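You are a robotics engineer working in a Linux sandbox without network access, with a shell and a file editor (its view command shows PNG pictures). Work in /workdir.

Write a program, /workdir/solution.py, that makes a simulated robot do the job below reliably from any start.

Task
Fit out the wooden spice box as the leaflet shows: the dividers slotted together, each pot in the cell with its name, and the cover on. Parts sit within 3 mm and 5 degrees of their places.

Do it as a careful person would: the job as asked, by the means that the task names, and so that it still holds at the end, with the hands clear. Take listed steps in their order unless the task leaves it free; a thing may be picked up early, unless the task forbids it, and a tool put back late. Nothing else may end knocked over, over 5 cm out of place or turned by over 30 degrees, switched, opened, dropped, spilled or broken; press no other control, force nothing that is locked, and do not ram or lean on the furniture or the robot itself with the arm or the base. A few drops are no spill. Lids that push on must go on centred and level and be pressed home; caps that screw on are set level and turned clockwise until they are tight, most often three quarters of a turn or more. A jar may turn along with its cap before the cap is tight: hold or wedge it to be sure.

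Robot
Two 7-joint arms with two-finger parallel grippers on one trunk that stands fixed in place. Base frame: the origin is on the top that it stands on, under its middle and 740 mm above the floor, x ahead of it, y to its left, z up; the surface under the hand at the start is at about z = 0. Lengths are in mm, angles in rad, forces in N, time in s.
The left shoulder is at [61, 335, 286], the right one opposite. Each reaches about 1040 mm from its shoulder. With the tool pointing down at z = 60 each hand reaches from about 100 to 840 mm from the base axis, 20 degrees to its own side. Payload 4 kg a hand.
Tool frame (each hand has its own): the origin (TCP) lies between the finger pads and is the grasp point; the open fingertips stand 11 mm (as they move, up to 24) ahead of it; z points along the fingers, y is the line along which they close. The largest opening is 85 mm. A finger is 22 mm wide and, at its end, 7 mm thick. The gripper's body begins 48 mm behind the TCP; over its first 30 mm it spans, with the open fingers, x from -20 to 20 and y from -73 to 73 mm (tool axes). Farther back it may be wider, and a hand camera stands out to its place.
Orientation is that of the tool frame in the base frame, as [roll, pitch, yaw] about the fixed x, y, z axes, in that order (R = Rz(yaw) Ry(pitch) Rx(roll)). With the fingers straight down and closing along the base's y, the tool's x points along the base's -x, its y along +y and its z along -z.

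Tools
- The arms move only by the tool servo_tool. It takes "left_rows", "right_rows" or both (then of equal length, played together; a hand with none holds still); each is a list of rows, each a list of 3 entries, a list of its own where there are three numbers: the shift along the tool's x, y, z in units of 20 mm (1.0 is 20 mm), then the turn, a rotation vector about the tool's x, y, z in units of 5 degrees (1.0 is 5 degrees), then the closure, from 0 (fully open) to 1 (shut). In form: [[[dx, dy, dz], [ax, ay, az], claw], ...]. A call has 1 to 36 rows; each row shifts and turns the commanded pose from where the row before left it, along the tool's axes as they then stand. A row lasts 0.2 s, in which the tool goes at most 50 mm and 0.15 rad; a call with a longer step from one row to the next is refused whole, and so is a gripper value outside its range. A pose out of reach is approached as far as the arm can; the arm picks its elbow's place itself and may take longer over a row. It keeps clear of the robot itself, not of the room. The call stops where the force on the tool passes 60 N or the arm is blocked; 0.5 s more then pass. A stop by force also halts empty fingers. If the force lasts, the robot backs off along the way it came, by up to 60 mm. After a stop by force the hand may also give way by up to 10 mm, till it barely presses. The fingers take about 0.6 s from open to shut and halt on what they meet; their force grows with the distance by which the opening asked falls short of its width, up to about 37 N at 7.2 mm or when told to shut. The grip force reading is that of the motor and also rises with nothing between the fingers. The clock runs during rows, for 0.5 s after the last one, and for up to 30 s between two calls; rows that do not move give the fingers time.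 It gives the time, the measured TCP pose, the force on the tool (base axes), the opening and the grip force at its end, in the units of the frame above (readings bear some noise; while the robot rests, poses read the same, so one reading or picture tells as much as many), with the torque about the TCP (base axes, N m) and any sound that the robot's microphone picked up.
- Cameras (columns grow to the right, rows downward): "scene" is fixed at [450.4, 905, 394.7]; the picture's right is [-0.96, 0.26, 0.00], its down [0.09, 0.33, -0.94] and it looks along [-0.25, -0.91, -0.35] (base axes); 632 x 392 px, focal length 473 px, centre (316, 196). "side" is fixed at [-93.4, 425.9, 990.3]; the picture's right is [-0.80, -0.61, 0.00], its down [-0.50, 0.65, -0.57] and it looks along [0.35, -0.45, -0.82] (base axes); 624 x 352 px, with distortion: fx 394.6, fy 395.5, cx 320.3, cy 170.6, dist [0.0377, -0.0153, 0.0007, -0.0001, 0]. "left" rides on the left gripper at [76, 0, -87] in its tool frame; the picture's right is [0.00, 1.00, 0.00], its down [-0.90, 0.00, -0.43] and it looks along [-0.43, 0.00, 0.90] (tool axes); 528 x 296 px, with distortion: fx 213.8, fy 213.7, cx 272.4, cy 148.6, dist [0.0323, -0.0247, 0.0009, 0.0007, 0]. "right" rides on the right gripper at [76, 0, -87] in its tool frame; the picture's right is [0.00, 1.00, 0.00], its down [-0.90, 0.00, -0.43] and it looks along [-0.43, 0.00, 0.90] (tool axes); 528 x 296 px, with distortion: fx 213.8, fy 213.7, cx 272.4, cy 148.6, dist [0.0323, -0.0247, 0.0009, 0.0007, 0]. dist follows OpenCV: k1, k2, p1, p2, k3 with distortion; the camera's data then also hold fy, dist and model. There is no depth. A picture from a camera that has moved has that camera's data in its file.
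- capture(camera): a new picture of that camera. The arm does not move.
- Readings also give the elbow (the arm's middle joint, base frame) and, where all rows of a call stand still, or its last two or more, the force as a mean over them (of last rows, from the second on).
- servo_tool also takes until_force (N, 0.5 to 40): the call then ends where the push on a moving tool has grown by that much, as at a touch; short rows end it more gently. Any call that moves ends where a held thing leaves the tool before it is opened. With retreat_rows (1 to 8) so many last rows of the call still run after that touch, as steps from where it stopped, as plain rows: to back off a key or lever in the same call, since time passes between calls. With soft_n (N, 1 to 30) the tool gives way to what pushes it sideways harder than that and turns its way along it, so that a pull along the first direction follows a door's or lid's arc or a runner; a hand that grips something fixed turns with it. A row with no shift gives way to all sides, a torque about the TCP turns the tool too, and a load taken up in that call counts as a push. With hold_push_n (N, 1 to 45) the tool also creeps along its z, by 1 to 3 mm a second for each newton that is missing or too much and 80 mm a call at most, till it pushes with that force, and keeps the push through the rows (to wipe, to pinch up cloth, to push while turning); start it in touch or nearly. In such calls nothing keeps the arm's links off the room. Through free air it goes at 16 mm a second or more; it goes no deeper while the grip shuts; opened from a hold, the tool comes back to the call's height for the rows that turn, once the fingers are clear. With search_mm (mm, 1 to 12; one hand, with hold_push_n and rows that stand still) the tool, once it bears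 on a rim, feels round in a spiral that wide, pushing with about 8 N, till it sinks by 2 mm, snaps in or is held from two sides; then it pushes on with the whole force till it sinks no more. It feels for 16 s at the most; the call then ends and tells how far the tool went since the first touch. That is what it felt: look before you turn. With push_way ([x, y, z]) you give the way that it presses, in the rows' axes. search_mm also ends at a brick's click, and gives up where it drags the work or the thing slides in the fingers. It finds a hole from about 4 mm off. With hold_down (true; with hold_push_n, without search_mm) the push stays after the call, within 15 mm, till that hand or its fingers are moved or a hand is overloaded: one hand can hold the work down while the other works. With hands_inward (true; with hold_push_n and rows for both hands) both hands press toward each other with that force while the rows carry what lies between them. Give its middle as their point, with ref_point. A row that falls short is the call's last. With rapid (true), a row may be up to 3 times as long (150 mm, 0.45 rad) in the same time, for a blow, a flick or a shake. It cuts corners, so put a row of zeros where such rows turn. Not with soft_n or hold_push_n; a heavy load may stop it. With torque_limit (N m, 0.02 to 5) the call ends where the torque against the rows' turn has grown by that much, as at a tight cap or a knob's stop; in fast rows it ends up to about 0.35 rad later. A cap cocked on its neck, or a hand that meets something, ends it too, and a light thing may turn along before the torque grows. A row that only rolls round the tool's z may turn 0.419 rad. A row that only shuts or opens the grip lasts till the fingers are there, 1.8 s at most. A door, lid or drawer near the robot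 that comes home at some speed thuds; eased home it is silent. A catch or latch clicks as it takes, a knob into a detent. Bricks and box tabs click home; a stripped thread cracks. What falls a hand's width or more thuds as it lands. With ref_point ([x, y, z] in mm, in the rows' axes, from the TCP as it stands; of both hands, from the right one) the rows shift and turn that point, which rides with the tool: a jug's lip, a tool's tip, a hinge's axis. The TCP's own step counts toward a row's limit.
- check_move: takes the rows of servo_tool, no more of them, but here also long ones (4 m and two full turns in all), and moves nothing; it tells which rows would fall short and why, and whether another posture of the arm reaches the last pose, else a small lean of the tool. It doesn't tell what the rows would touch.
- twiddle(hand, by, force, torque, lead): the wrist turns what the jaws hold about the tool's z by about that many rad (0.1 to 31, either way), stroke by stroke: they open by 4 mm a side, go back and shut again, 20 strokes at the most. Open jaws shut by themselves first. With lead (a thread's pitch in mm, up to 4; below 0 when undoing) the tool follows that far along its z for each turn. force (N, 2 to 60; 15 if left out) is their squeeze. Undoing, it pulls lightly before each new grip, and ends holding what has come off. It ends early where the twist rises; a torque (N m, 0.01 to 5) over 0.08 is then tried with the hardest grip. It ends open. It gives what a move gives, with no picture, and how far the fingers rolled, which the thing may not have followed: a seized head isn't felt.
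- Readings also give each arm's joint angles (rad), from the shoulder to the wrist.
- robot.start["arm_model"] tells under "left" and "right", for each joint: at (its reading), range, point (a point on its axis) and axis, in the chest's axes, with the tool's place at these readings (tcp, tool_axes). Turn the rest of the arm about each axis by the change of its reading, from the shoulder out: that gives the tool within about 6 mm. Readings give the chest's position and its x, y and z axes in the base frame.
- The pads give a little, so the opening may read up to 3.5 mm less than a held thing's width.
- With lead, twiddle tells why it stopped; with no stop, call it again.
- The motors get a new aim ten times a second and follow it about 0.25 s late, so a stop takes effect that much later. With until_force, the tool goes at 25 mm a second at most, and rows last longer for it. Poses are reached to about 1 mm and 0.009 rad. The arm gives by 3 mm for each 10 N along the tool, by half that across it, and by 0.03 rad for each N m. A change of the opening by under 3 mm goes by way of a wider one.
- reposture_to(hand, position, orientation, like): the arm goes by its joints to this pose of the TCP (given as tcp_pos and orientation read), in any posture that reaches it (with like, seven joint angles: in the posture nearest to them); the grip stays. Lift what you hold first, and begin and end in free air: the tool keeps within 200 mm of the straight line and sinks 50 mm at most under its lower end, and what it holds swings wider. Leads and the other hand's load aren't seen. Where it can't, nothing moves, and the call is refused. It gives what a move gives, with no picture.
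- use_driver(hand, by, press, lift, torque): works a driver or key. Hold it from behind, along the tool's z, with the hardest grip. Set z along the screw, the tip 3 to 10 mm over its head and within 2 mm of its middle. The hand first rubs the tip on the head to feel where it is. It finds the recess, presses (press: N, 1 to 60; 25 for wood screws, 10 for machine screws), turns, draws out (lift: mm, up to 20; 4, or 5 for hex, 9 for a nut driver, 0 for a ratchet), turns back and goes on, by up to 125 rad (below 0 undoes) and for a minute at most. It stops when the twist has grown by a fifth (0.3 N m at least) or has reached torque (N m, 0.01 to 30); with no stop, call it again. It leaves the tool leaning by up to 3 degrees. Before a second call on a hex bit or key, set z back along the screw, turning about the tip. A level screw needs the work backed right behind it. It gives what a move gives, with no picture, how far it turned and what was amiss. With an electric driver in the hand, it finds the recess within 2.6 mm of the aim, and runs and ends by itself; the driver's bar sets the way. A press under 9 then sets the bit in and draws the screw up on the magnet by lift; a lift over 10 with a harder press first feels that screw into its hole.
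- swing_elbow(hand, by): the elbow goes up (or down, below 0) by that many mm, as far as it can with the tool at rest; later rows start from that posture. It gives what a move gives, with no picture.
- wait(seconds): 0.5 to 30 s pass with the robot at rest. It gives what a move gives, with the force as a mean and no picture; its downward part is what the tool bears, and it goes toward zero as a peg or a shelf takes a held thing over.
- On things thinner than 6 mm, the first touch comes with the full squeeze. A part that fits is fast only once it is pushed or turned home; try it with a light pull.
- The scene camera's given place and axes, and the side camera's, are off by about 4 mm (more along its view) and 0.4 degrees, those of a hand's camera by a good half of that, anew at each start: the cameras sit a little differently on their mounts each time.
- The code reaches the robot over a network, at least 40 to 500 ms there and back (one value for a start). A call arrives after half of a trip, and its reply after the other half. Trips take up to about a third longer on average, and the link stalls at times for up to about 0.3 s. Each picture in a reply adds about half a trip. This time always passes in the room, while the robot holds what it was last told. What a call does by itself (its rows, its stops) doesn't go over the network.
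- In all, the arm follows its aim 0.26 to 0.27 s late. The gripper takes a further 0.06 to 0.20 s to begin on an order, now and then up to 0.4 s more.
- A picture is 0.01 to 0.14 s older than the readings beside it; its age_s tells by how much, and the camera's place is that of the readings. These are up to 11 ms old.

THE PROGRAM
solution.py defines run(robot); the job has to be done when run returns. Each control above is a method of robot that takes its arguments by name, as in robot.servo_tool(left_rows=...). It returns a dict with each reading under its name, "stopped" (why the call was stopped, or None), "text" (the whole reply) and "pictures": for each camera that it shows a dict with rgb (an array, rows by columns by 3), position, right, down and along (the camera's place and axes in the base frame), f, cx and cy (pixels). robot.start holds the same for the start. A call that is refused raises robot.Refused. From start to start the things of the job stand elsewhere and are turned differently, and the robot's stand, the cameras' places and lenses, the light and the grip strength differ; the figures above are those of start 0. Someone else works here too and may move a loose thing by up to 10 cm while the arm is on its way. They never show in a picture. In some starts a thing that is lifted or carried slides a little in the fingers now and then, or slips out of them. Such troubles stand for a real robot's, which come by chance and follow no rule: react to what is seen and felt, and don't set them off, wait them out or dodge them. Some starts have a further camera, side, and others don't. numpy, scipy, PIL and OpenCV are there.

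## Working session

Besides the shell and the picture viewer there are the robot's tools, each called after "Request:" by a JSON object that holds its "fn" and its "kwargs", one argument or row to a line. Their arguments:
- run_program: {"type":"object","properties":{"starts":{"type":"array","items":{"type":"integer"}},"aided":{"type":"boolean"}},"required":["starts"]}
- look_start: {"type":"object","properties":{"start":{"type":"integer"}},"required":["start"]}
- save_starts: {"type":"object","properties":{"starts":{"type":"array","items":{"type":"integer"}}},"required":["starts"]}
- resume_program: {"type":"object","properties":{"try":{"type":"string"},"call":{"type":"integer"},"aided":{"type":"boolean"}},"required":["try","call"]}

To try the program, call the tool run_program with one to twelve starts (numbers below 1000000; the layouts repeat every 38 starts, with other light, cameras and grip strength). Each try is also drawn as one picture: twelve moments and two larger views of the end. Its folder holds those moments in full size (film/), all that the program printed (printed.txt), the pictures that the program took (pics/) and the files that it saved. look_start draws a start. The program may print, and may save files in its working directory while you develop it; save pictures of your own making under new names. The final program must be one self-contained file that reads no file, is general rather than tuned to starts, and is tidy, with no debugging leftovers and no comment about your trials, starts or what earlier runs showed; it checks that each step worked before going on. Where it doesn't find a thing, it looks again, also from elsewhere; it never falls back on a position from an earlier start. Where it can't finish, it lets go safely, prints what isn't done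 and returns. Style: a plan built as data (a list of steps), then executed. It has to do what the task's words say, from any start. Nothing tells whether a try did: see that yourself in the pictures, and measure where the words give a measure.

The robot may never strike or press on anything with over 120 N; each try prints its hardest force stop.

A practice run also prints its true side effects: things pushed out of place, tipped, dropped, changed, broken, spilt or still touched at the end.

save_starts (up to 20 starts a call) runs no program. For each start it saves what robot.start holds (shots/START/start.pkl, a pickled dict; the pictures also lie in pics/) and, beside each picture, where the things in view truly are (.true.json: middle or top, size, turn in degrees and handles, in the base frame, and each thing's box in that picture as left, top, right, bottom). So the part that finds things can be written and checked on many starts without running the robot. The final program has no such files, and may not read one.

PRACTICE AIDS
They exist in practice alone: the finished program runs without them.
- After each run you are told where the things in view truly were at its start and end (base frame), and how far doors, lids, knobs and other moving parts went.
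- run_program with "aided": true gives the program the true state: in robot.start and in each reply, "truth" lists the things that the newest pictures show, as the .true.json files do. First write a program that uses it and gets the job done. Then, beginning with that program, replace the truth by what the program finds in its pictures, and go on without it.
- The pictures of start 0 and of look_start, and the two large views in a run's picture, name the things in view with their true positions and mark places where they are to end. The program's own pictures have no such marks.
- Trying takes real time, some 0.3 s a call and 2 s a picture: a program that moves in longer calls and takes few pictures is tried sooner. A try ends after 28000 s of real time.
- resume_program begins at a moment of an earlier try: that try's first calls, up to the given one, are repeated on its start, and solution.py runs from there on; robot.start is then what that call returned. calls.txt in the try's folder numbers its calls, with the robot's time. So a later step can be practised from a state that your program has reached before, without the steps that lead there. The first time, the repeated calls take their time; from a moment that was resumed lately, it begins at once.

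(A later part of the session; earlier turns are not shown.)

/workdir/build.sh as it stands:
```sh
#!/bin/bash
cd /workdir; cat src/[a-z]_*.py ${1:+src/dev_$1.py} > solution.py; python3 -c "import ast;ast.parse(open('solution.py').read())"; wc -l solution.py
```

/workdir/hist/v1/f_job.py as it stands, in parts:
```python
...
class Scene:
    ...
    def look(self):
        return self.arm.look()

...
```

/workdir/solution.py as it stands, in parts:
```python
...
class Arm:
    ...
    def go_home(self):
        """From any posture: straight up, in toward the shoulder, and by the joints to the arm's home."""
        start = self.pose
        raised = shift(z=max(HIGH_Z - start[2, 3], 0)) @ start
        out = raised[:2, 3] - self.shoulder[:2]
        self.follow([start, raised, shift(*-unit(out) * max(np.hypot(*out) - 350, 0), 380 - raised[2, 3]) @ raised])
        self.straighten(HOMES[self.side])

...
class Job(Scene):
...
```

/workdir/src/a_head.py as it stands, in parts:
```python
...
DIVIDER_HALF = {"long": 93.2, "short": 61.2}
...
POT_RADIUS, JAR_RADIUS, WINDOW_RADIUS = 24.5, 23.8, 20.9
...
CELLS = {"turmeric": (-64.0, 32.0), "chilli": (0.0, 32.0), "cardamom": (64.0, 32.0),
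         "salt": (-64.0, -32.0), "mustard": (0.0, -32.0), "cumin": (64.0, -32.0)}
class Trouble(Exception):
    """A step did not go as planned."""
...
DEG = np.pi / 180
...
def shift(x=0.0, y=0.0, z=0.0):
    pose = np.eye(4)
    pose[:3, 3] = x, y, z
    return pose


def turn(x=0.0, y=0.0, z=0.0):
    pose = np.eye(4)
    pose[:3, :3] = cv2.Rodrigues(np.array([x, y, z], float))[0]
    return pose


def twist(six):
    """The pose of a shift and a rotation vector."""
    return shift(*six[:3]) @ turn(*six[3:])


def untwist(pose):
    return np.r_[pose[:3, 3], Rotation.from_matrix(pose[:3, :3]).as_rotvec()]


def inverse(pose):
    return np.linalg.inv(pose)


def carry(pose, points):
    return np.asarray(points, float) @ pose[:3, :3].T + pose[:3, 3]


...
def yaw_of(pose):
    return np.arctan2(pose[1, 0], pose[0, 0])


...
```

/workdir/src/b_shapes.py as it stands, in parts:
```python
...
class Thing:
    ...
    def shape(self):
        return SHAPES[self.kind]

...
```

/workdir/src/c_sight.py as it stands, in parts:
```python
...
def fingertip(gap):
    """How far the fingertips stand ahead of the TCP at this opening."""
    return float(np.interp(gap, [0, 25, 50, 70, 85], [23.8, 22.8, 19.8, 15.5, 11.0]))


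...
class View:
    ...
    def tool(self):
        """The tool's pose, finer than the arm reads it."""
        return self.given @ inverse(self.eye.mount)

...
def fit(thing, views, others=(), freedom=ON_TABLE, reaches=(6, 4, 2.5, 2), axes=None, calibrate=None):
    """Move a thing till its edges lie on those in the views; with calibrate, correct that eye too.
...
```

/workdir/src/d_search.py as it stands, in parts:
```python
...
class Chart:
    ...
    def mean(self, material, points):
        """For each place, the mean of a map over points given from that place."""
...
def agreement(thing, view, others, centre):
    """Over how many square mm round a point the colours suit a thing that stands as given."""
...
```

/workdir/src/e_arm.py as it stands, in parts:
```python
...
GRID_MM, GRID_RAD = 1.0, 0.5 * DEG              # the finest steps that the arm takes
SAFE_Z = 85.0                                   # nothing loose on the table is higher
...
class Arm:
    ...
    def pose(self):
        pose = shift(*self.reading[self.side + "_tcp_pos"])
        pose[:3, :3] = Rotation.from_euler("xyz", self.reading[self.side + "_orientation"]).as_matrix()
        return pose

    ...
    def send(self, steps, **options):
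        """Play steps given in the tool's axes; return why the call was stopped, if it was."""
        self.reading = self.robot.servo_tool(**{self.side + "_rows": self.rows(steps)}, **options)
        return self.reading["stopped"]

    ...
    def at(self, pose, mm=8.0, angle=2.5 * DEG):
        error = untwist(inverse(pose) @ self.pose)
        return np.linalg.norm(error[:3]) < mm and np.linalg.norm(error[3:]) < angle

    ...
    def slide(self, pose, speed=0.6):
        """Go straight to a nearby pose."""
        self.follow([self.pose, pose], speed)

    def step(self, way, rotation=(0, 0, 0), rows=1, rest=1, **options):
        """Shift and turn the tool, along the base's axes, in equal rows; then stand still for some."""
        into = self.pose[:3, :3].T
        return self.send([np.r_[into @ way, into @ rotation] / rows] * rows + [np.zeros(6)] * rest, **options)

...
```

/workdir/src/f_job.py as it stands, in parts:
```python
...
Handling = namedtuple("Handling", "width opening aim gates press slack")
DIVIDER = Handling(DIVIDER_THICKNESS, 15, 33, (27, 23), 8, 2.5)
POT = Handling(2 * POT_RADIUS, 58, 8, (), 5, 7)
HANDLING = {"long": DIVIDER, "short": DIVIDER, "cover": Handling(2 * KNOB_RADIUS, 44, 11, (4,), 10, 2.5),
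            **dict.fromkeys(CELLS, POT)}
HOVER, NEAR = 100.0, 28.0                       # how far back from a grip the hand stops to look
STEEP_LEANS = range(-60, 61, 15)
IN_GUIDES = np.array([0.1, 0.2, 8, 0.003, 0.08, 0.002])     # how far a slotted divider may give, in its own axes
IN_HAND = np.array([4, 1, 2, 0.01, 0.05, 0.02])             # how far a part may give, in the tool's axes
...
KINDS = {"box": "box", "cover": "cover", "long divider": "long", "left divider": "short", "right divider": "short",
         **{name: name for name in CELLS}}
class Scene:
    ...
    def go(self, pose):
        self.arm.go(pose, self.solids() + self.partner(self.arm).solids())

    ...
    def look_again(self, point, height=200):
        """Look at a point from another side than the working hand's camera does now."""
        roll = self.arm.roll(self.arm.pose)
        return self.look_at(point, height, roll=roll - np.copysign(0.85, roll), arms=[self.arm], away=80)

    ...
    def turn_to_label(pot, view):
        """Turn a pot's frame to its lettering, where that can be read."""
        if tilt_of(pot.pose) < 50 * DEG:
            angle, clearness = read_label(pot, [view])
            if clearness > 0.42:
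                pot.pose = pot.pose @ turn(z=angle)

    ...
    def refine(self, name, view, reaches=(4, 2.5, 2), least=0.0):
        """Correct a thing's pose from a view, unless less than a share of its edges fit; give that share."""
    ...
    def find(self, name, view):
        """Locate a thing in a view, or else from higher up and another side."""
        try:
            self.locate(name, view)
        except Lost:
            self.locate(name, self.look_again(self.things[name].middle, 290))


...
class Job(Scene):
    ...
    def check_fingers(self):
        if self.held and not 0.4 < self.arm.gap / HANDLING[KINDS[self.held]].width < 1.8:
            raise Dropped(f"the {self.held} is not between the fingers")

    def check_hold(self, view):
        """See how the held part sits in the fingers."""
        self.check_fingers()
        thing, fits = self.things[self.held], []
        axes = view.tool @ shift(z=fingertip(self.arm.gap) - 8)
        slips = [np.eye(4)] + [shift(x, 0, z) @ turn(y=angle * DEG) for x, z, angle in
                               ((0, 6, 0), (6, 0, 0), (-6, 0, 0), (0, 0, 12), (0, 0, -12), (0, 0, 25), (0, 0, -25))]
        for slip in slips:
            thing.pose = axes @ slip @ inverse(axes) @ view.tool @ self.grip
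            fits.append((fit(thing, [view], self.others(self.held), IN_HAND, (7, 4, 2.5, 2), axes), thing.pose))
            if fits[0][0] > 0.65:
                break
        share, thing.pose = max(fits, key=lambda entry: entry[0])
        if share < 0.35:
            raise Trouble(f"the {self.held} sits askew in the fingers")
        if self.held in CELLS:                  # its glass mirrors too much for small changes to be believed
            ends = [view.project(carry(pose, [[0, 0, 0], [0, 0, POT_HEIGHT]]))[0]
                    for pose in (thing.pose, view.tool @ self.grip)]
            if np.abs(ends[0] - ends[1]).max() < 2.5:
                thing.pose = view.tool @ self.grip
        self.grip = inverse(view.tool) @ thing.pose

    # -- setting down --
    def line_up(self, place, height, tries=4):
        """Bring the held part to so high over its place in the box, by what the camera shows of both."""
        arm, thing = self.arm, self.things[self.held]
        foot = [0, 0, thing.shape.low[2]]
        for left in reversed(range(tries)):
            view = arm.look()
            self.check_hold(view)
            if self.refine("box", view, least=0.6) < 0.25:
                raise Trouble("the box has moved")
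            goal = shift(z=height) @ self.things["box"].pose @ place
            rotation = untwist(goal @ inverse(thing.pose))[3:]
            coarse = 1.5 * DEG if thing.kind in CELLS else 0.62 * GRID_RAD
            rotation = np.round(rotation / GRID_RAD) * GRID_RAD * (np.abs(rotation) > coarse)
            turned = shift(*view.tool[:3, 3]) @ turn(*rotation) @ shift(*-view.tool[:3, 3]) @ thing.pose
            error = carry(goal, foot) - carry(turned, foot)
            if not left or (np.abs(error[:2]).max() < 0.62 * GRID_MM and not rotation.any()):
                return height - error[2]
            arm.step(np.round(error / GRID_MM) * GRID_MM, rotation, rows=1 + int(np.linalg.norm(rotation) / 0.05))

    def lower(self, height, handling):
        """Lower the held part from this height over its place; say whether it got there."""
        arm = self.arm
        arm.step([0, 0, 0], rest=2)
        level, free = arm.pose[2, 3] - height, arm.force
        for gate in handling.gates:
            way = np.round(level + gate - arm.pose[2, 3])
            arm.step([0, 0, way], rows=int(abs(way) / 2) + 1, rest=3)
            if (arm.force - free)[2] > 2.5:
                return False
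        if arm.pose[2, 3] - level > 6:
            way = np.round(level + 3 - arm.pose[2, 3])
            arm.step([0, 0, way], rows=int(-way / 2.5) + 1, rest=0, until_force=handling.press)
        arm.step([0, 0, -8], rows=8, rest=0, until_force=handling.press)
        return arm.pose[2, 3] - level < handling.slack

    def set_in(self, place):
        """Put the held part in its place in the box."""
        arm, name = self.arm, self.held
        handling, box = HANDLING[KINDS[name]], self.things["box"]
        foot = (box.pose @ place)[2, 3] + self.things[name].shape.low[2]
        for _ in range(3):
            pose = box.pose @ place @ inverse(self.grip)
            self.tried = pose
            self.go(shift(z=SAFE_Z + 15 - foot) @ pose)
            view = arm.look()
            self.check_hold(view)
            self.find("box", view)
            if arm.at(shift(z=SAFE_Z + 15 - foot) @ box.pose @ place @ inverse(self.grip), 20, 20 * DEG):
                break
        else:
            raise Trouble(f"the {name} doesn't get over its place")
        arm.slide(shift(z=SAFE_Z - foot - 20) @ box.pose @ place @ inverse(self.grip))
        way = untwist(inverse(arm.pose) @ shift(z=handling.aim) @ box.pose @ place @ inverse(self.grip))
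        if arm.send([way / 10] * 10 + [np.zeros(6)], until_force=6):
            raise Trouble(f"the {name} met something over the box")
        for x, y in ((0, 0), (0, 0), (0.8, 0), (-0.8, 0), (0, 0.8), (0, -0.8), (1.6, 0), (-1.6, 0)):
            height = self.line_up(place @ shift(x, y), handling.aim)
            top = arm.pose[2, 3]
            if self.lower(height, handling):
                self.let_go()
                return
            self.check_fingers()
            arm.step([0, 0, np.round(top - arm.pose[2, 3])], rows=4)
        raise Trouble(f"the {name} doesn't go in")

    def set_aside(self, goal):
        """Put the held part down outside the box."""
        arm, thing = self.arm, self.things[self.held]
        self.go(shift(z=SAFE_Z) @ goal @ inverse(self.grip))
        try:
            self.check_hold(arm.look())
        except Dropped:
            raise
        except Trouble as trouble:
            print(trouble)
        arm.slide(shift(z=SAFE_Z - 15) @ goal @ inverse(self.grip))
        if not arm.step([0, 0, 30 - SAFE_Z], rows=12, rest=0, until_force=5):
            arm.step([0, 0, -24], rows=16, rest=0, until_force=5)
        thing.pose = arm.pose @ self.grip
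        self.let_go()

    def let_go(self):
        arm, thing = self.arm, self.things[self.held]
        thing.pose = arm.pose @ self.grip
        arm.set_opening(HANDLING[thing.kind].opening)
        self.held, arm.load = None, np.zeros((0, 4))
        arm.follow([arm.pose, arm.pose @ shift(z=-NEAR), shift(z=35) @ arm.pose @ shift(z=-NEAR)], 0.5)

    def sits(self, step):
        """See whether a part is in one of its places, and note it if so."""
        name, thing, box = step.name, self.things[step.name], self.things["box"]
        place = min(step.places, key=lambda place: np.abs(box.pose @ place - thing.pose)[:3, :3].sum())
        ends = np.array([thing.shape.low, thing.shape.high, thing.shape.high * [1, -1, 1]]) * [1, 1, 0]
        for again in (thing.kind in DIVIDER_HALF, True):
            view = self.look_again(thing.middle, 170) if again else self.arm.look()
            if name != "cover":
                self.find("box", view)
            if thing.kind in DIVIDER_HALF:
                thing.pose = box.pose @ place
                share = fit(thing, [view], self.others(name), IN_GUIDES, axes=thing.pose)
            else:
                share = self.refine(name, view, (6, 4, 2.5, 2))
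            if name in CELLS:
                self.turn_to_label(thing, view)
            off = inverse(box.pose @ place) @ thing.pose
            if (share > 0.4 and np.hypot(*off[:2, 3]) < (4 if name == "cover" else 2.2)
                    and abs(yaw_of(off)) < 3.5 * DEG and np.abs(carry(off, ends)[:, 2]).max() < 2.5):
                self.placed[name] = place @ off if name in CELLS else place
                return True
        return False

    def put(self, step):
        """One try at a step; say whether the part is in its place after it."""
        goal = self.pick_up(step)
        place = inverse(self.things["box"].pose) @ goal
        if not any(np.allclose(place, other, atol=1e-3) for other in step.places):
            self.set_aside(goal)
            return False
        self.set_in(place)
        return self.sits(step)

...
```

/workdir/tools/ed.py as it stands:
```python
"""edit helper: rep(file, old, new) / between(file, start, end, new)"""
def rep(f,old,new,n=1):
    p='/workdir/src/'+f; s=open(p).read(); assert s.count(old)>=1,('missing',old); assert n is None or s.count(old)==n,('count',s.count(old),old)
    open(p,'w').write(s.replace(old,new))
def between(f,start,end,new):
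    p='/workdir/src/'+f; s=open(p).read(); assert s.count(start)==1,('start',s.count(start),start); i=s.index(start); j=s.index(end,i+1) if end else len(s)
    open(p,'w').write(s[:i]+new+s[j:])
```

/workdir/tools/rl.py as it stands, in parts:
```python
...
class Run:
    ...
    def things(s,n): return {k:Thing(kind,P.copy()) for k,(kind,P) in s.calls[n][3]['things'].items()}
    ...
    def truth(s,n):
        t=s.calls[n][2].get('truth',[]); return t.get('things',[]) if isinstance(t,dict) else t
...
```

```bash
cd /workdir/tools; python3 - <<'E'
from ed import *
between('f_job.py','    def check_hold(self, view):','    # -- setting down --','''    def check_hold(self, view):
        """See how the held part sits in the fingers; a pot mirrors too much for small changes to be believed."""
        self.check_fingers()
        thing, others, glassy = self.things[self.held], self.others(self.held), self.held in CELLS
        axes, before = view.tool @ shift(z=fingertip(self.arm.gap) - 8), view.tool @ self.grip
        centre, fits = carry(before, (thing.shape.low + thing.shape.high) / 2), []

        def attempt(slip, freedom, bonus):
            thing.pose = axes @ slip @ inverse(axes) @ before
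            share = fit(thing, [view], others, freedom, (7, 4, 2.5, 2), axes)
            colours = agreement(thing, view, others, centre) / 500 if glassy else 0
            fits.append((share + colours + bonus, share, thing.pose))
            return share

        if attempt(np.eye(4), IN_HAND / 1000, 0.42) < 0.45 if glassy else attempt(np.eye(4), IN_HAND, 0.1) < 0.65:
            for x, z, angle in SLIPS:
                attempt(shift(x, 0, z) @ turn(y=angle * DEG), IN_HAND, 0)
        thing.pose = max(fits, key=lambda entry: entry[0])[2]
        if max(share for _, share, _ in fits) < 0.33:
            raise Trouble(f"the {self.held} sits askew in the fingers")
        self.grip = inverse(view.tool) @ thing.pose

''')
rep('f_job.py','''STEEP_LEANS =''','''SLIPS = ((0, 2, 0), (0, 8, 0), (6, 0, 0), (-6, 0, 0), (0, 0, 12), (0, 0, -12), (0, 0, 25), (0, 0, -25))  # x, z, degrees
STEEP_LEANS =''')
rep('f_job.py','POT = Handling(2 * POT_RADIUS, 58, 8, (), 5, 7)','POT = Handling(2 * POT_RADIUS, 58, 6, (), 5, 7)')
rep('f_job.py','''        if arm.pose[2, 3] - level > 6:
            way = np.round(level + 3 - arm.pose[2, 3])
            arm.step([0, 0, way], rows=int(-way / 2.5) + 1, rest=0, until_force=handling.press)
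        arm.step([0, 0, -8], rows=8, rest=0, until_force=handling.press)
''','''        if arm.pose[2, 3] - level > 10:
            way = np.round(level + 3 - arm.pose[2, 3])
            arm.step([0, 0, way], rows=int(-way / 2.5) + 1, rest=0, until_force=handling.press)
        way = int(level - 6 - arm.pose[2, 3])
        arm.step([0, 0, way], rows=max(abs(way), 1), rest=0, until_force=handling.press)
''')
between('f_job.py','    def sits(self, step):','    def put(self','''    def sits(self, step):
        """See whether a part is in one of its places, and note it if so; a near thing takes a second look."""
        name, thing, box = step.name, self.things[step.name], self.things["box"]
        place = min(step.places, key=lambda place: np.abs(box.pose @ place - thing.pose)[:3, :3].sum())
        ends, offs = np.array([thing.shape.low, thing.shape.high, thing.shape.high * [1, -1, 1]]) * [1, 1, 0], []
        for again, strict in ((thing.kind in DIVIDER_HALF, 0.7), (True, 1.0)):
            view = self.look_again(thing.middle, 170) if again else self.arm.look()
            if name != "cover":
                self.find("box", view)
            if thing.kind in DIVIDER_HALF:
                thing.pose = box.pose @ place
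                share = fit(thing, [view], self.others(name), IN_GUIDES, axes=thing.pose)
            else:
                share = self.refine(name, view, (6, 4, 2.5, 2))
            if name in CELLS:
                self.turn_to_label(thing, view)
            if share < 0.4:
                continue
            offs.append(untwist(inverse(box.pose @ place) @ thing.pose))
            off = twist(np.mean(offs, 0))
            if (np.hypot(*off[:2, 3]) < (4 if name == "cover" else 2.1 * strict)
                    and abs(yaw_of(off)) < 3.2 * DEG * strict and np.abs(carry(off, ends)[:, 2]).max() < 2.5):
                self.placed[name] = place @ off if name in CELLS else place
                return True
        return False

''')
between('f_job.py','    def line_up(self','    def lower(self','''    def line_up(self, place, height, tries=4):
        """Bring the held part to so high over its place in the box, by what the camera shows of both.

        Gives the height reached, or None if the part is too far off to be righted down there.
        """
        arm, thing = self.arm, self.things[self.held]
        foot = [0, 0, thing.shape.low[2]]
        for left in reversed(range(tries)):
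            view = arm.look()
            self.check_hold(view)
            if self.refine("box", view, least=0.6) < 0.25:
                return None
            goal = shift(z=height) @ self.things["box"].pose @ place
            rotation = untwist(goal @ inverse(thing.pose))[3:]
            coarse = 1.5 * DEG if thing.kind in CELLS else 0.62 * GRID_RAD
            rotation = np.round(rotation / GRID_RAD) * GRID_RAD * (np.abs(rotation) > coarse)
            turned = shift(*view.tool[:3, 3]) @ turn(*rotation) @ shift(*-view.tool[:3, 3]) @ thing.pose
            error = carry(goal, foot) - carry(turned, foot)
            if np.linalg.norm(rotation) > 6 * DEG or np.linalg.norm(error[:2]) > 10:
                return None
            if not left or (np.abs(error[:2]).max() < 0.62 * GRID_MM and not rotation.any()):
                return height - error[2]
            arm.step(np.round(error / GRID_MM) * GRID_MM, rotation, rows=1 + int(np.linalg.norm(rotation) / 0.05))

''')
between('f_job.py','    def set_in(self','    def set_aside(self','''    def approach(self, place):
        """Carry the held part over its place in the box and down to where it is lined up."""
        arm, name, box = self.arm, self.held, self.things["box"]
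        foot = (box.pose @ place)[2, 3] + self.things[name].shape.low[2]

        def over(height):
            return shift(z=height) @ box.pose @ place @ inverse(self.grip)

        for _ in range(3):
            self.tried = over(0)
            self.go(over(SAFE_Z + 15 - foot))
            view = arm.look()
            self.check_hold(view)
            self.find("box", view)
            if arm.at(over(SAFE_Z + 15 - foot), 20, 20 * DEG):
                break
        else:
            raise Trouble(f"the {name} doesn't get over its place")
        arm.slide(over(SAFE_Z - 20 - foot))
        way = untwist(inverse(arm.pose) @ over(HANDLING[KINDS[name]].aim))
        if arm.send([way / 10] * 10 + [np.zeros(6)], until_force=6):
            self.check_fingers()
            return False
        return True

    def set_in(self, place):
        """Put the held part in its place in the box; if it meets something, try again a little to the side."""
        arm, handling, near = self.arm, HANDLING[KINDS[self.held]], False
        for x, y in ((0, 0), (0, 0), (0, 0), (0.8, 0), (-0.8, 0), (0, 0.8), (0, -0.8), (1.6, 0), (-1.6, 0)):
            near = near or self.approach(place)
            height = self.line_up(place @ shift(x, y), handling.aim) if near else None
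            near, top = height is not None, arm.pose[2, 3]
            if near and self.lower(height, handling):
                self.let_go()
                return
            self.check_fingers()
            arm.step([0, 0, np.round(top - arm.pose[2, 3]) if near else 45], rows=4)
        raise Trouble(f"the {self.held} doesn't go in")

''')
E
cd ..; ./build.sh rec; cd tools; python3 -W ignore dry.py 13 2
```

```text
1794 solution.py
13 OK long:r/29 left:r/30 righ:l/9 turm:l chil:r card:r/10 salt:r/15* salt:r/30* salt:r must:r cumi:r/30 cove:r | 453s 181 calls 80 pics cpu 13
2 OK long:l left:l righ:l turm:r chil:r card:r salt:r/9 must:r cumi:r cove:r | 375s 158 calls 72 pics cpu 5
```

```bash
cd /workdir; cat build.sh; cp solution.py tmp/sol_rec.py; cat >> solution.py <<'E'

def _run(robot):
    print('arm_model' in robot.start, robot.start.keys())
    job = Job(robot)
    a = job.arms['right']; print(a.angles, a.wound)
    a.go_home(); print(a.angles, a.wound, a.reading['text'][-600:])
E
sed -n 214,217p runs/013_start6/calls.txt | cut -c1-120
```

```text
#!/bin/bash
cd /workdir; cat src/[a-z]_*.py ${1:+src/dev_$1.py} > solution.py; python3 -c "import ast;ast.parse(open('solution.py').read())"; wc -l solution.py
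214 444.7 s capture
215 449.2 s servo_tool
216 450.4 s swing_elbow
217 451.5 s servo_tool
```

Request:
{"fn": "resume_program", "kwargs": {
  "try": "013_start6",
  "call": 215
}}

```text
start 6: the program ran to its end; ended at 456 s after 2 calls; force stops 0; side effects: none; picture: runs/014_start6/film.png
truly, at the start (base frame, mm): wooden spice box middle [331.0, -131.0, 19.0], turned -86.0 degrees; long divider middle [415.0, 350.0, 25.0], turned -90.0 degrees; short divider middle [367.0, 350.0, 25.0], turned -90.0 degrees; short divider middle [463.0, 350.0, 25.0], turned -90.0 degrees; turmeric pot middle [303.0, -301.0, 24.0], turned 147.0 degrees; chilli pot middle [369.0, -545.0, 30.0], turned -57.0 degrees; cardamom pot middle [484.0, -219.0, 25.0], turned -5.0 degrees; salt pot middle [268.0, -436.0, 24.0], turned -118.0 degrees; mustard pot middle [480.0, -551.0, 29.0], turned -102.0 degrees; cumin pot middle [472.0, -117.0, 24.0], turned 126.0 degrees; glazed cover middle [244.0, 145.0, 36.0], turned -27.0 degrees; spice box leaflet middle [646.0, -73.0, 133.0], turned -89.0 degrees; jar board middle [415.0, -400.0, 6.0], turned -90.0 degrees; divider board middle [415.0, 230.0, 11.0], turned -90.0 degrees
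truly, at the end (base frame, mm): wooden spice box middle [331.0, -131.0, 19.0], turned -86.0 degrees; long divider middle [331.0, -131.0, 21.0], turned 95.0 degrees; short divider middle [366.0, 350.0, 25.0], turned -90.0 degrees; short divider middle [333.0, -163.0, 21.0], turned -176.0 degrees; turmeric pot middle [358.0, -64.0, 32.0], turned -86.0 degrees; chilli pot middle [362.0, -127.0, 32.0], turned -85.0 degrees; cardamom pot middle [631.0, -487.0, 24.0], turned -122.0 degrees; salt pot middle [268.0, -436.0, 24.0], turned -118.0 degrees; mustard pot middle [480.0, -551.0, 29.0], turned -102.0 degrees; cumin pot middle [472.0, -117.0, 24.0], turned 126.0 degrees; glazed cover middle [244.0, 145.0, 36.0], turned -27.0 degrees; jar board middle [415.0, -400.0, 6.0], turned -90.0 degrees
True dict_keys(['stopped', 'text', 'clock', 'left_tcp_pos', 'left_orientation', 'left_ft_force', 'left_wrist_torque', 'left_finger_gap', 'left_grasp_force', 'left_joint angles', 'left_elbow', 'right_tcp_pos', 'right_orientation', 'right_ft_force', 'right_wrist_torque', 'right_finger_gap', 'right_grasp_force', 'right_joint angles', 'right_elbow', 'right hand out of reach, approached as far as the arm can', "right joints allow a turn about the tool's z of", 'chest position', 'chest axes', 'pictures', 'arm_model'])
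[-0.7  1.4 -1.9  1.1 -1.6 -1.9  3.1] True
[-0.6  0.1 -0.   1.4  0.   1.7 -1. ] False -0.2, -0.4]
left_wrist_torque: [0.0, -0.01, 0.0]
left_finger_gap: 58.2
left_grasp_force: 0.1
left_joint angles: [1.433, -0.04, 0.632, 1.075, 0.028, 1.049, -0.007]
left_elbow: [66.1, 344.9, 703.1]
right_tcp_pos: [350.3, -524.0, 429.9]
right_orientation: [3.14, 0.0, -1.569]
right_ft_force: [0.5, -0.2, -0.2]
right_wrist_torque: [0.02, -0.01, 0.03]
right_finger_gap: 85.1
right_grasp_force: 0.0
right_joint angles: [-0.599, 0.089, -0.007, 1.374, 0.002, 1.681, -0.977]
right_elbow: [84.3, -355.8, 707.6]
chest position: [-0.2, -0.0, 285.9]
chest axes: [[1.0, 0.0, 0.0], [0.0, 1.0, 0.0], [0.0, 0.0, 1.0]]
clock 456 calls 2 cpu 1
```

View /workdir/runs/014_start6/film.png

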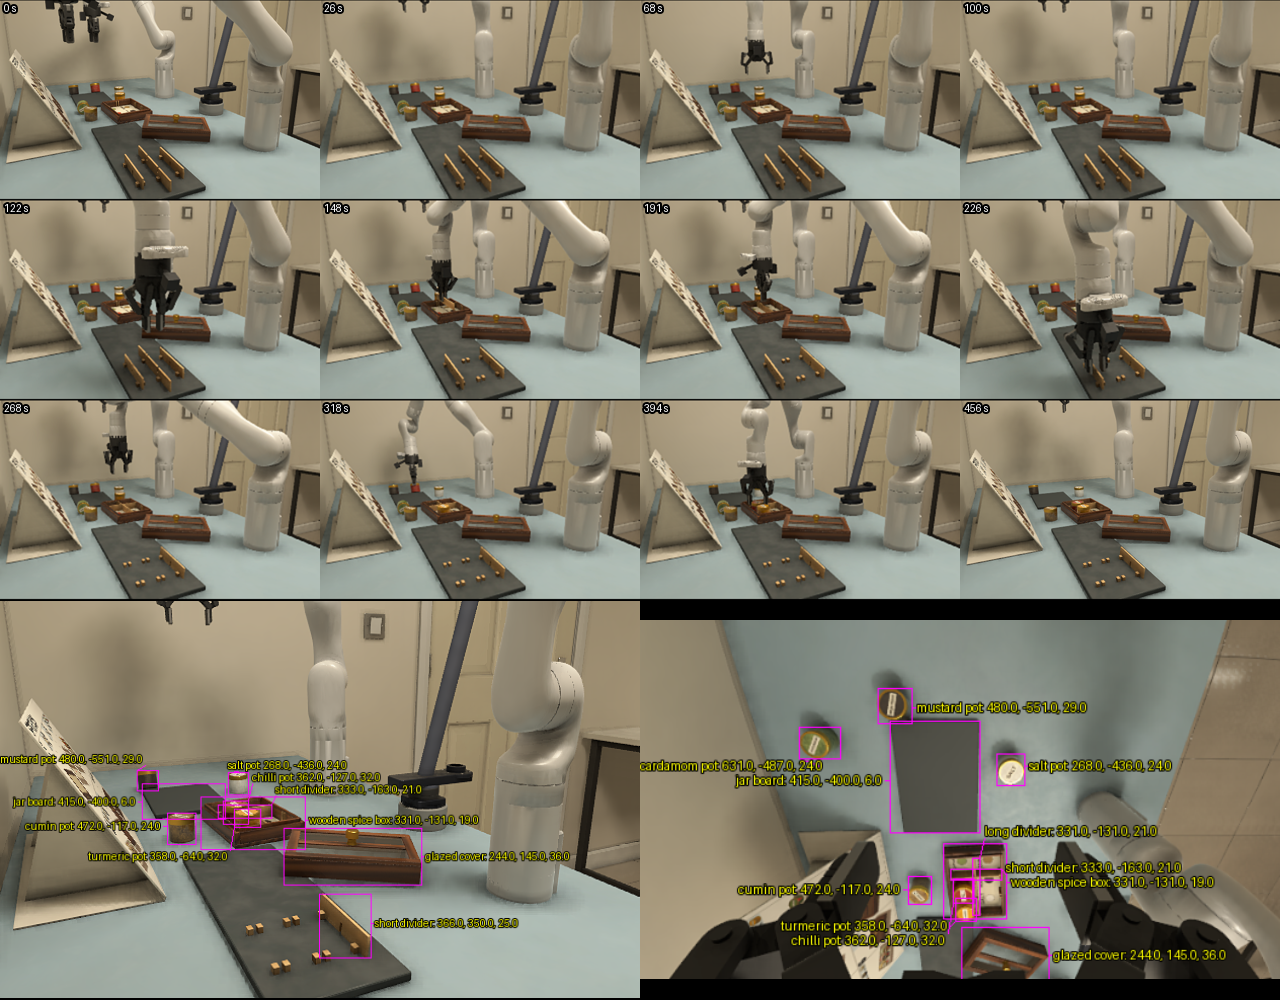

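```bash
cd /workdir; cp tmp/sol_rec.py solution.py; cd tools; python3 -W ignore - <<'E'
from rl import *
R=Run('013_start6')
for n in (97,125,214):
    print(n,[(t['name'],t['centre'],t['yaw']) for t in R.truth(n) if 'divider' in t['name']])
E
```

```text
97 [('long divider', [331.0, -130.0, 21.0], 94.0), ('short divider', [328.0, -98.0, 21.0], -176.0), ('short divider', [463.0, 350.0, 25.0], -90.0), ('divider board', [415.0, 230.0, 11.0], -90.0)]
125 [('long divider', [331.0, -130.0, 21.0], 94.0), ('short divider', [329.0, -98.0, 21.0], -176.0), ('short divider', [334.0, -162.0, 21.0], -176.0), ('divider board', [415.0, 230.0, 11.0], -90.0)]
214 [('long divider', [331.0, -130.0, 21.0], 94.0), ('short divider', [329.0, -98.0, 21.0], -176.0), ('short divider', [334.0, -162.0, 21.0], -176.0)]
```

Request:
{"fn": "run_program", "kwargs": {
  "starts": [13,19,3,9,32,8],
  "aided": true
}}

```text
start 13: the program crashed; ended at 36 s after 16 calls; force stops 0; side effects: none; picture: runs/015_start13/film.png
truly, at the start (base frame, mm): wooden spice box middle [185.0, -80.0, 19.0], turned -90.0 degrees; long divider middle [271.0, 395.0, 25.0], turned -89.0 degrees; short divider middle [223.0, 394.0, 25.0], turned -89.0 degrees; short divider middle [319.0, 396.0, 25.0], turned -89.0 degrees; turmeric pot middle [208.0, -241.0, 36.0], turned -126.0 degrees; chilli pot middle [404.0, -313.0, 24.0], turned 0.0 degrees; cardamom pot middle [340.0, -141.0, 24.0], turned -43.0 degrees; salt pot middle [196.0, -526.0, 25.0], turned 1.0 degrees; mustard pot middle [378.0, -437.0, 24.0], turned 46.0 degrees; cumin pot middle [120.0, -419.0, 24.0], turned 96.0 degrees; glazed cover middle [100.0, 153.0, 36.0], turned -173.0 degrees; spice box leaflet middle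 [492.0, -25.0, 133.0], turned -88.0 degrees; jar board middle [265.0, -350.0, 6.0], turned -90.0 degrees
truly, at the end (base frame, mm): wooden spice box middle [185.0, -80.0, 19.0], turned -90.0 degrees; long divider middle [271.0, 395.0, 25.0], turned -89.0 degrees; short divider middle [223.0, 394.0, 25.0], turned -89.0 degrees; short divider middle [319.0, 396.0, 25.0], turned -89.0 degrees; turmeric pot middle [208.0, -241.0, 36.0], turned -126.0 degrees; chilli pot middle [404.0, -313.0, 24.0], turned 0.0 degrees; cardamom pot middle [340.0, -141.0, 24.0], turned -43.0 degrees; salt pot middle [196.0, -526.0, 25.0], turned 1.0 degrees; mustard pot middle [378.0, -437.0, 24.0], turned 46.0 degrees; cumin pot middle [120.0, -419.0, 24.0], turned 96.0 degrees; glazed cover middle [100.0, 153.0, 36.0], turned -173.0 degrees
Traceback (most recent call last):
  File "solution.py", line 1791, in run
    _run(rec)
    ~~~~^^^^^
  File "solution.py", line 1709, in run
    while undone and job.carry_out(undone[0]):
                     ~~~~~~~~~~~~~^^^^^^^^^^^
  File "solution.py", line 1665, in carry_out
    self.survey()
    ~~~~~~~~~~~^^
  File "solution.py", line 1762, in w
    r = f(s, *a, **k)
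  File "solution.py", line 1227, in survey
    self.take_stock(views)
    ~~~~~~~~~~~~~~~^^^^^^^
  File "solution.py", line 1264, in take_stock
    self.take_stock_of_pots(views, pot_places(self.table, found.values()))
    ~~~~~~~~~~~~~~~~~~~~~~~^^^^^^^^^^^^^^^^^^^^^^^^^^^^^^^^^^^^^^^^^^^^^^^
  File "solution.py", line 1270, in take_stock_of_pots
    places = [place for place in places if min(solid(np.r_[place, 40]) for solid in self.fixed) > 15]
                                           ~~~^^^^^^^^^^^^^^^^^^^^^^^^^^^^^^^^^^^^^^^^^^^^^^^^^
  File "solution.py", line 1270, in <genexpr>
    places = [place for place in places if min(solid(np.r_[place, 40]) for solid in self.fixed) > 15]
                                               ~~~~~^^^^^^^^^^^^^^^^^^
  File "solution.py", line 275, in distance
    return self.shape.distance(carry(inverse(self.pose), points))
           ~~~~~~~~~~~~~~~~~~~^^^^^^^^^^^^^^^^^^^^^^^^^^^^^^^^^^^
  File "solution.py", line 206, in distance
    rough[rough < 70] = beyond(over).min(-1)
    ~~~~~^^^^^^^^^^^^
TypeError: 'numpy.float64' object does not support item assignment

start 19: the program crashed; ended at 45 s after 15 calls; force stops 0; side effects: none; picture: runs/015_start19/film.png
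truly, at the start (base frame, mm): wooden spice box middle [185.0, 20.0, 19.0], turned -90.0 degrees; long divider middle [273.0, 488.0, 25.0], turned -93.0 degrees; short divider middle [225.0, 491.0, 25.0], turned -93.0 degrees; short divider middle [320.0, 485.0, 25.0], turned -93.0 degrees; turmeric pot middle [269.0, -404.0, 28.0], turned -5.0 degrees; chilli pot middle [250.0, -298.0, 36.0], turned 1.0 degrees; cardamom pot middle [189.0, -420.0, 24.0], turned -105.0 degrees; salt pot middle [331.0, -56.0, 24.0], turned 0.0 degrees; mustard pot middle [223.0, -134.0, 36.0], turned -98.0 degrees; cumin pot middle [112.0, -235.0, 24.0], turned -132.0 degrees; glazed cover middle [411.0, 446.0, 36.0], turned -94.0 degrees; spice box leaflet middle [487.0, 59.0, 133.0], turned -89.0 degrees; jar board middle [265.0, -250.0, 6.0], turned -90.0 degrees; divider board middle [266.0, 368.0, 11.0], turned -93.0 degrees
truly, at the end (base frame, mm): wooden spice box middle [185.0, 20.0, 19.0], turned -90.0 degrees; long divider middle [273.0, 488.0, 25.0], turned -93.0 degrees; short divider middle [225.0, 491.0, 25.0], turned -93.0 degrees; short divider middle [320.0, 485.0, 25.0], turned -93.0 degrees; turmeric pot middle [269.0, -404.0, 28.0], turned -5.0 degrees; chilli pot middle [250.0, -298.0, 36.0], turned 1.0 degrees; cardamom pot middle [189.0, -420.0, 24.0], turned -105.0 degrees; salt pot middle [331.0, -56.0, 24.0], turned 0.0 degrees; mustard pot middle [223.0, -134.0, 36.0], turned -98.0 degrees; cumin pot middle [112.0, -235.0, 24.0], turned -132.0 degrees; glazed cover middle [411.0, 446.0, 36.0], turned -94.0 degrees
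the right arm was stopped: stopped in row 13 (right hand): the arm was blocked (forearm on something outside); the commanded pose is now the measured one
Traceback (most recent call last):
  File "solution.py", line 1791, in run
    _run(rec)
    ~~~~^^^^^
  File "solution.py", line 1709, in run
    while undone and job.carry_out(undone[0]):
                     ~~~~~~~~~~~~~^^^^^^^^^^^
  File "solution.py", line 1665, in carry_out
    self.survey()
    ~~~~~~~~~~~^^
  File "solution.py", line 1762, in w
    r = f(s, *a, **k)
  File "solution.py", line 1227, in survey
    self.take_stock(views)
    ~~~~~~~~~~~~~~~^^^^^^^
  File "solution.py", line 1264, in take_stock
    self.take_stock_of_pots(views, pot_places(self.table, found.values()))
    ~~~~~~~~~~~~~~~~~~~~~~~^^^^^^^^^^^^^^^^^^^^^^^^^^^^^^^^^^^^^^^^^^^^^^^
  File "solution.py", line 1270, in take_stock_of_pots
    places = [place for place in places if min(solid(np.r_[place, 40]) for solid in self.fixed) > 15]
                                           ~~~^^^^^^^^^^^^^^^^^^^^^^^^^^^^^^^^^^^^^^^^^^^^^^^^^
  File "solution.py", line 1270, in <genexpr>
    places = [place for place in places if min(solid(np.r_[place, 40]) for solid in self.fixed) > 15]
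                                               ~~~~~^^^^^^^^^^^^^^^^^^
  File "solution.py", line 275, in distance
    return self.shape.distance(carry(inverse(self.pose), points))
           ~~~~~~~~~~~~~~~~~~~^^^^^^^^^^^^^^^^^^^^^^^^^^^^^^^^^^^
  File "solution.py", line 206, in distance
    rough[rough < 70] = beyond(over).min(-1)
    ~~~~~^^^^^^^^^^^^
TypeError: 'numpy.float64' object does not support item assignment

start 3: the program crashed; ended at 35 s after 16 calls; force stops 0; side effects: none; picture: runs/015_start3/film.png
truly, at the start (base frame, mm): wooden spice box middle [300.0, -86.0, 19.0], turned 178.0 degrees; long divider middle [315.0, 350.0, 25.0], turned -90.0 degrees; short divider middle [267.0, 350.0, 25.0], turned -90.0 degrees; short divider middle [363.0, 350.0, 25.0], turned -90.0 degrees; turmeric pot middle [457.0, -423.0, 24.0], turned 59.0 degrees; chilli pot middle [172.0, -232.0, 24.0], turned 108.0 degrees; cardamom pot middle [286.0, -324.0, 36.0], turned 36.0 degrees; salt pot middle [242.0, -454.0, 36.0], turned -24.0 degrees; mustard pot middle [263.0, -580.0, 24.0], turned 133.0 degrees; cumin pot middle [359.0, -210.0, 24.0], turned -148.0 degrees; glazed cover middle [184.0, 121.0, 38.0], turned 11.0 degrees; spice box leaflet middle [533.0, -57.0, 133.0], turned -92.0 degrees; jar board middle [315.0, -400.0, 6.0], turned -90.0 degrees
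truly, at the end (base frame, mm): wooden spice box middle [300.0, -86.0, 19.0], turned 178.0 degrees; long divider middle [315.0, 350.0, 25.0], turned -90.0 degrees; short divider middle [267.0, 350.0, 25.0], turned -90.0 degrees; short divider middle [363.0, 350.0, 25.0], turned -90.0 degrees; turmeric pot middle [457.0, -423.0, 24.0], turned 59.0 degrees; chilli pot middle [172.0, -232.0, 24.0], turned 108.0 degrees; cardamom pot middle [286.0, -324.0, 36.0], turned 36.0 degrees; salt pot middle [242.0, -454.0, 36.0], turned -24.0 degrees; mustard pot middle [263.0, -580.0, 24.0], turned 133.0 degrees; cumin pot middle [359.0, -210.0, 24.0], turned -148.0 degrees; glazed cover middle [184.0, 121.0, 38.0], turned 11.0 degrees; jar board middle [315.0, -400.0, 6.0], turned -90.0 degrees
Traceback (most recent call last):
  File "solution.py", line 1791, in run
    _run(rec)
    ~~~~^^^^^
  File "solution.py", line 1709, in run
    while undone and job.carry_out(undone[0]):
                     ~~~~~~~~~~~~~^^^^^^^^^^^
  File "solution.py", line 1665, in carry_out
    self.survey()
    ~~~~~~~~~~~^^
  File "solution.py", line 1762, in w
    r = f(s, *a, **k)
  File "solution.py", line 1227, in survey
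    self.take_stock(views)
    ~~~~~~~~~~~~~~~^^^^^^^
  File "solution.py", line 1264, in take_stock
    self.take_stock_of_pots(views, pot_places(self.table, found.values()))
    ~~~~~~~~~~~~~~~~~~~~~~~^^^^^^^^^^^^^^^^^^^^^^^^^^^^^^^^^^^^^^^^^^^^^^^
  File "solution.py", line 1270, in take_stock_of_pots
    places = [place for place in places if min(solid(np.r_[place, 40]) for solid in self.fixed) > 15]
                                           ~~~^^^^^^^^^^^^^^^^^^^^^^^^^^^^^^^^^^^^^^^^^^^^^^^^^
  File "solution.py", line 1270, in <genexpr>
    places = [place for place in places if min(solid(np.r_[place, 40]) for solid in self.fixed) > 15]
                                               ~~~~~^^^^^^^^^^^^^^^^^^
  File "solution.py", line 275, in distance
    return self.shape.distance(carry(inverse(self.pose), points))
           ~~~~~~~~~~~~~~~~~~~^^^^^^^^^^^^^^^^^^^^^^^^^^^^^^^^^^^
  File "solution.py", line 206, in distance
    rough[rough < 70] = beyond(over).min(-1)
    ~~~~~^^^^^^^^^^^^
TypeError: 'numpy.float64' object does not support item assignment

start 9: the program crashed; ended at 41 s after 16 calls; force stops 0; side effects: none; picture: runs/015_start9/film.png
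truly, at the start (base frame, mm): wooden spice box middle [296.0, -119.0, 19.0], turned -180.0 degrees; long divider middle [370.0, 360.0, 25.0], turned -94.0 degrees; short divider middle [323.0, 364.0, 25.0], turned -94.0 degrees; short divider middle [418.0, 357.0, 25.0], turned -94.0 degrees; turmeric pot middle [325.0, -241.0, 36.0], turned -1.0 degrees; chilli pot middle [501.0, -409.0, 24.0], turned -89.0 degrees; cardamom pot middle [512.0, -332.0, 24.0], turned -41.0 degrees; salt pot middle [412.0, -286.0, 36.0], turned 174.0 degrees; mustard pot middle [329.0, -517.0, 24.0], turned 62.0 degrees; cumin pot middle [212.0, -370.0, 24.0], turned 156.0 degrees; glazed cover middle [298.0, 149.0, 42.0], turned -89.0 degrees; spice box leaflet middle [583.0, -46.0, 133.0], turned -92.0 degrees; jar board middle [365.0, -350.0, 6.0], turned -90.0 degrees; divider board middle [361.0, 241.0, 11.0], turned -94.0 degrees
truly, at the end (base frame, mm): wooden spice box middle [296.0, -119.0, 19.0], turned -180.0 degrees; long divider middle [370.0, 360.0, 25.0], turned -94.0 degrees; short divider middle [323.0, 364.0, 25.0], turned -94.0 degrees; short divider middle [418.0, 357.0, 25.0], turned -94.0 degrees; turmeric pot middle [325.0, -241.0, 36.0], turned -1.0 degrees; chilli pot middle [501.0, -409.0, 24.0], turned -89.0 degrees; cardamom pot middle [512.0, -332.0, 24.0], turned -41.0 degrees; salt pot middle [412.0, -286.0, 36.0], turned 174.0 degrees; mustard pot middle [329.0, -517.0, 24.0], turned 62.0 degrees; cumin pot middle [212.0, -370.0, 24.0], turned 156.0 degrees; glazed cover middle [298.0, 149.0, 42.0], turned -89.0 degrees
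Traceback (most recent call last):
  File "solution.py", line 1791, in run
    _run(rec)
    ~~~~^^^^^
  File "solution.py", line 1709, in run
    while undone and job.carry_out(undone[0]):
                     ~~~~~~~~~~~~~^^^^^^^^^^^
  File "solution.py", line 1665, in carry_out
    self.survey()
    ~~~~~~~~~~~^^
  File "solution.py", line 1762, in w
    r = f(s, *a, **k)
  File "solution.py", line 1227, in survey
    self.take_stock(views)
    ~~~~~~~~~~~~~~~^^^^^^^
  File "solution.py", line 1264, in take_stock
    self.take_stock_of_pots(views, pot_places(self.table, found.values()))
    ~~~~~~~~~~~~~~~~~~~~~~~^^^^^^^^^^^^^^^^^^^^^^^^^^^^^^^^^^^^^^^^^^^^^^^
  File "solution.py", line 1270, in take_stock_of_pots
    places = [place for place in places if min(solid(np.r_[place, 40]) for solid in self.fixed) > 15]
                                           ~~~^^^^^^^^^^^^^^^^^^^^^^^^^^^^^^^^^^^^^^^^^^^^^^^^^
  File "solution.py", line 1270, in <genexpr>
    places = [place for place in places if min(solid(np.r_[place, 40]) for solid in self.fixed) > 15]
                                               ~~~~~^^^^^^^^^^^^^^^^^^
  File "solution.py", line 275, in distance
    return self.shape.distance(carry(inverse(self.pose), points))
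           ~~~~~~~~~~~~~~~~~~~^^^^^^^^^^^^^^^^^^^^^^^^^^^^^^^^^^^
  File "solution.py", line 206, in distance
    rough[rough < 70] = beyond(over).min(-1)
    ~~~~~^^^^^^^^^^^^
TypeError: 'numpy.float64' object does not support item assignment

start 32: the program crashed; ended at 32 s after 16 calls; force stops 0; side effects: none; picture: runs/015_start32/film.png
truly, at the start (base frame, mm): wooden spice box middle [235.0, -129.0, 19.0], turned -87.0 degrees; long divider middle [289.0, 352.0, 25.0], turned -87.0 degrees; short divider middle [241.0, 350.0, 25.0], turned -87.0 degrees; short divider middle [337.0, 355.0, 25.0], turned -87.0 degrees; turmeric pot middle [322.0, -566.0, 24.0], turned -149.0 degrees; chilli pot middle [322.0, -410.0, 36.0], turned 46.0 degrees; cardamom pot middle [451.0, -359.0, 24.0], turned 125.0 degrees; salt pot middle [370.0, -176.0, 24.0], turned -120.0 degrees; mustard pot middle [197.0, -540.0, 24.0], turned 156.0 degrees; cumin pot middle [158.0, -287.0, 24.0], turned 162.0 degrees; glazed cover middle [186.0, 110.0, 39.0], turned -1.0 degrees; spice box leaflet middle [541.0, -33.0, 133.0], turned -89.0 degrees; jar board middle [315.0, -400.0, 6.0], turned -90.0 degrees
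truly, at the end (base frame, mm): wooden spice box middle [235.0, -129.0, 19.0], turned -87.0 degrees; long divider middle [289.0, 352.0, 25.0], turned -87.0 degrees; short divider middle [241.0, 350.0, 25.0], turned -87.0 degrees; short divider middle [337.0, 355.0, 25.0], turned -87.0 degrees; turmeric pot middle [322.0, -566.0, 24.0], turned -149.0 degrees; chilli pot middle [322.0, -410.0, 36.0], turned 46.0 degrees; cardamom pot middle [451.0, -359.0, 24.0], turned 125.0 degrees; salt pot middle [370.0, -176.0, 24.0], turned -120.0 degrees; mustard pot middle [197.0, -540.0, 24.0], turned 156.0 degrees; cumin pot middle [158.0, -287.0, 24.0], turned 162.0 degrees; glazed cover middle [186.0, 110.0, 39.0], turned -1.0 degrees; jar board middle [315.0, -400.0, 6.0], turned -90.0 degrees
Traceback (most recent call last):
  File "solution.py", line 1791, in run
    _run(rec)
    ~~~~^^^^^
  File "solution.py", line 1709, in run
    while undone and job.carry_out(undone[0]):
                     ~~~~~~~~~~~~~^^^^^^^^^^^
  File "solution.py", line 1665, in carry_out
    self.survey()
    ~~~~~~~~~~~^^
  File "solution.py", line 1762, in w
    r = f(s, *a, **k)
  File "solution.py", line 1227, in survey
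    self.take_stock(views)
    ~~~~~~~~~~~~~~~^^^^^^^
  File "solution.py", line 1264, in take_stock
    self.take_stock_of_pots(views, pot_places(self.table, found.values()))
    ~~~~~~~~~~~~~~~~~~~~~~~^^^^^^^^^^^^^^^^^^^^^^^^^^^^^^^^^^^^^^^^^^^^^^^
  File "solution.py", line 1270, in take_stock_of_pots
    places = [place for place in places if min(solid(np.r_[place, 40]) for solid in self.fixed) > 15]
                                           ~~~^^^^^^^^^^^^^^^^^^^^^^^^^^^^^^^^^^^^^^^^^^^^^^^^^
  File "solution.py", line 1270, in <genexpr>
    places = [place for place in places if min(solid(np.r_[place, 40]) for solid in self.fixed) > 15]
                                               ~~~~~^^^^^^^^^^^^^^^^^^
  File "solution.py", line 275, in distance
    return self.shape.distance(carry(inverse(self.pose), points))
           ~~~~~~~~~~~~~~~~~~~^^^^^^^^^^^^^^^^^^^^^^^^^^^^^^^^^^^
  File "solution.py", line 206, in distance
    rough[rough < 70] = beyond(over).min(-1)
    ~~~~~^^^^^^^^^^^^
TypeError: 'numpy.float64' object does not support item assignment

start 8: the program crashed; ended at 31 s after 16 calls; force stops 0; side effects: none; picture: runs/015_start8/film.png
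truly, at the start (base frame, mm): wooden spice box middle [399.0, -279.0, 19.0], turned -45.0 degrees; long divider middle [122.0, 114.0, 25.0], turned -47.0 degrees; short divider middle [87.0, 81.0, 25.0], turned -47.0 degrees; short divider middle [157.0, 147.0, 25.0], turned -47.0 degrees; turmeric pot middle [524.0, -244.0, 24.0], turned 127.0 degrees; chilli pot middle [706.0, -488.0, 36.0], turned -144.0 degrees; cardamom pot middle [722.0, -295.0, 24.0], turned 62.0 degrees; salt pot middle [448.0, -463.0, 24.0], turned -60.0 degrees; mustard pot middle [696.0, -632.0, 24.0], turned -155.0 degrees; cumin pot middle [678.0, -385.0, 36.0], turned -25.0 degrees; glazed cover middle [251.0, -76.0, 42.0], turned 147.0 degrees; spice box leaflet middle [546.0, 1.0, 133.0], turned -43.0 degrees; divider board middle [204.0, 27.0, 11.0], turned -47.0 degrees
truly, at the end (base frame, mm): wooden spice box middle [399.0, -279.0, 19.0], turned -45.0 degrees; long divider middle [122.0, 114.0, 25.0], turned -47.0 degrees; short divider middle [87.0, 81.0, 25.0], turned -47.0 degrees; short divider middle [157.0, 147.0, 25.0], turned -47.0 degrees; turmeric pot middle [524.0, -244.0, 24.0], turned 127.0 degrees; chilli pot middle [706.0, -488.0, 36.0], turned -144.0 degrees; cardamom pot middle [722.0, -295.0, 24.0], turned 62.0 degrees; salt pot middle [448.0, -463.0, 24.0], turned -60.0 degrees; mustard pot middle [696.0, -632.0, 24.0], turned -155.0 degrees; cumin pot middle [678.0, -385.0, 36.0], turned -25.0 degrees; glazed cover middle [251.0, -76.0, 42.0], turned 147.0 degrees
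Traceback (most recent call last):
  File "solution.py", line 1791, in run
    _run(rec)
    ~~~~^^^^^
  File "solution.py", line 1709, in run
    while undone and job.carry_out(undone[0]):
                     ~~~~~~~~~~~~~^^^^^^^^^^^
  File "solution.py", line 1665, in carry_out
    self.survey()
    ~~~~~~~~~~~^^
  File "solution.py", line 1762, in w
    r = f(s, *a, **k)
  File "solution.py", line 1227, in survey
    self.take_stock(views)
    ~~~~~~~~~~~~~~~^^^^^^^
  File "solution.py", line 1264, in take_stock
    self.take_stock_of_pots(views, pot_places(self.table, found.values()))
    ~~~~~~~~~~~~~~~~~~~~~~~^^^^^^^^^^^^^^^^^^^^^^^^^^^^^^^^^^^^^^^^^^^^^^^
  File "solution.py", line 1270, in take_stock_of_pots
    places = [place for place in places if min(solid(np.r_[place, 40]) for solid in self.fixed) > 15]
                                           ~~~^^^^^^^^^^^^^^^^^^^^^^^^^^^^^^^^^^^^^^^^^^^^^^^^^
  File "solution.py", line 1270, in <genexpr>
    places = [place for place in places if min(solid(np.r_[place, 40]) for solid in self.fixed) > 15]
                                               ~~~~~^^^^^^^^^^^^^^^^^^
  File "solution.py", line 275, in distance
    return self.shape.distance(carry(inverse(self.pose), points))
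           ~~~~~~~~~~~~~~~~~~~^^^^^^^^^^^^^^^^^^^^^^^^^^^^^^^^^^^
  File "solution.py", line 206, in distance
    rough[rough < 70] = beyond(over).min(-1)
    ~~~~~^^^^^^^^^^^^
TypeError: 'numpy.float64' object does not support item assignment
```

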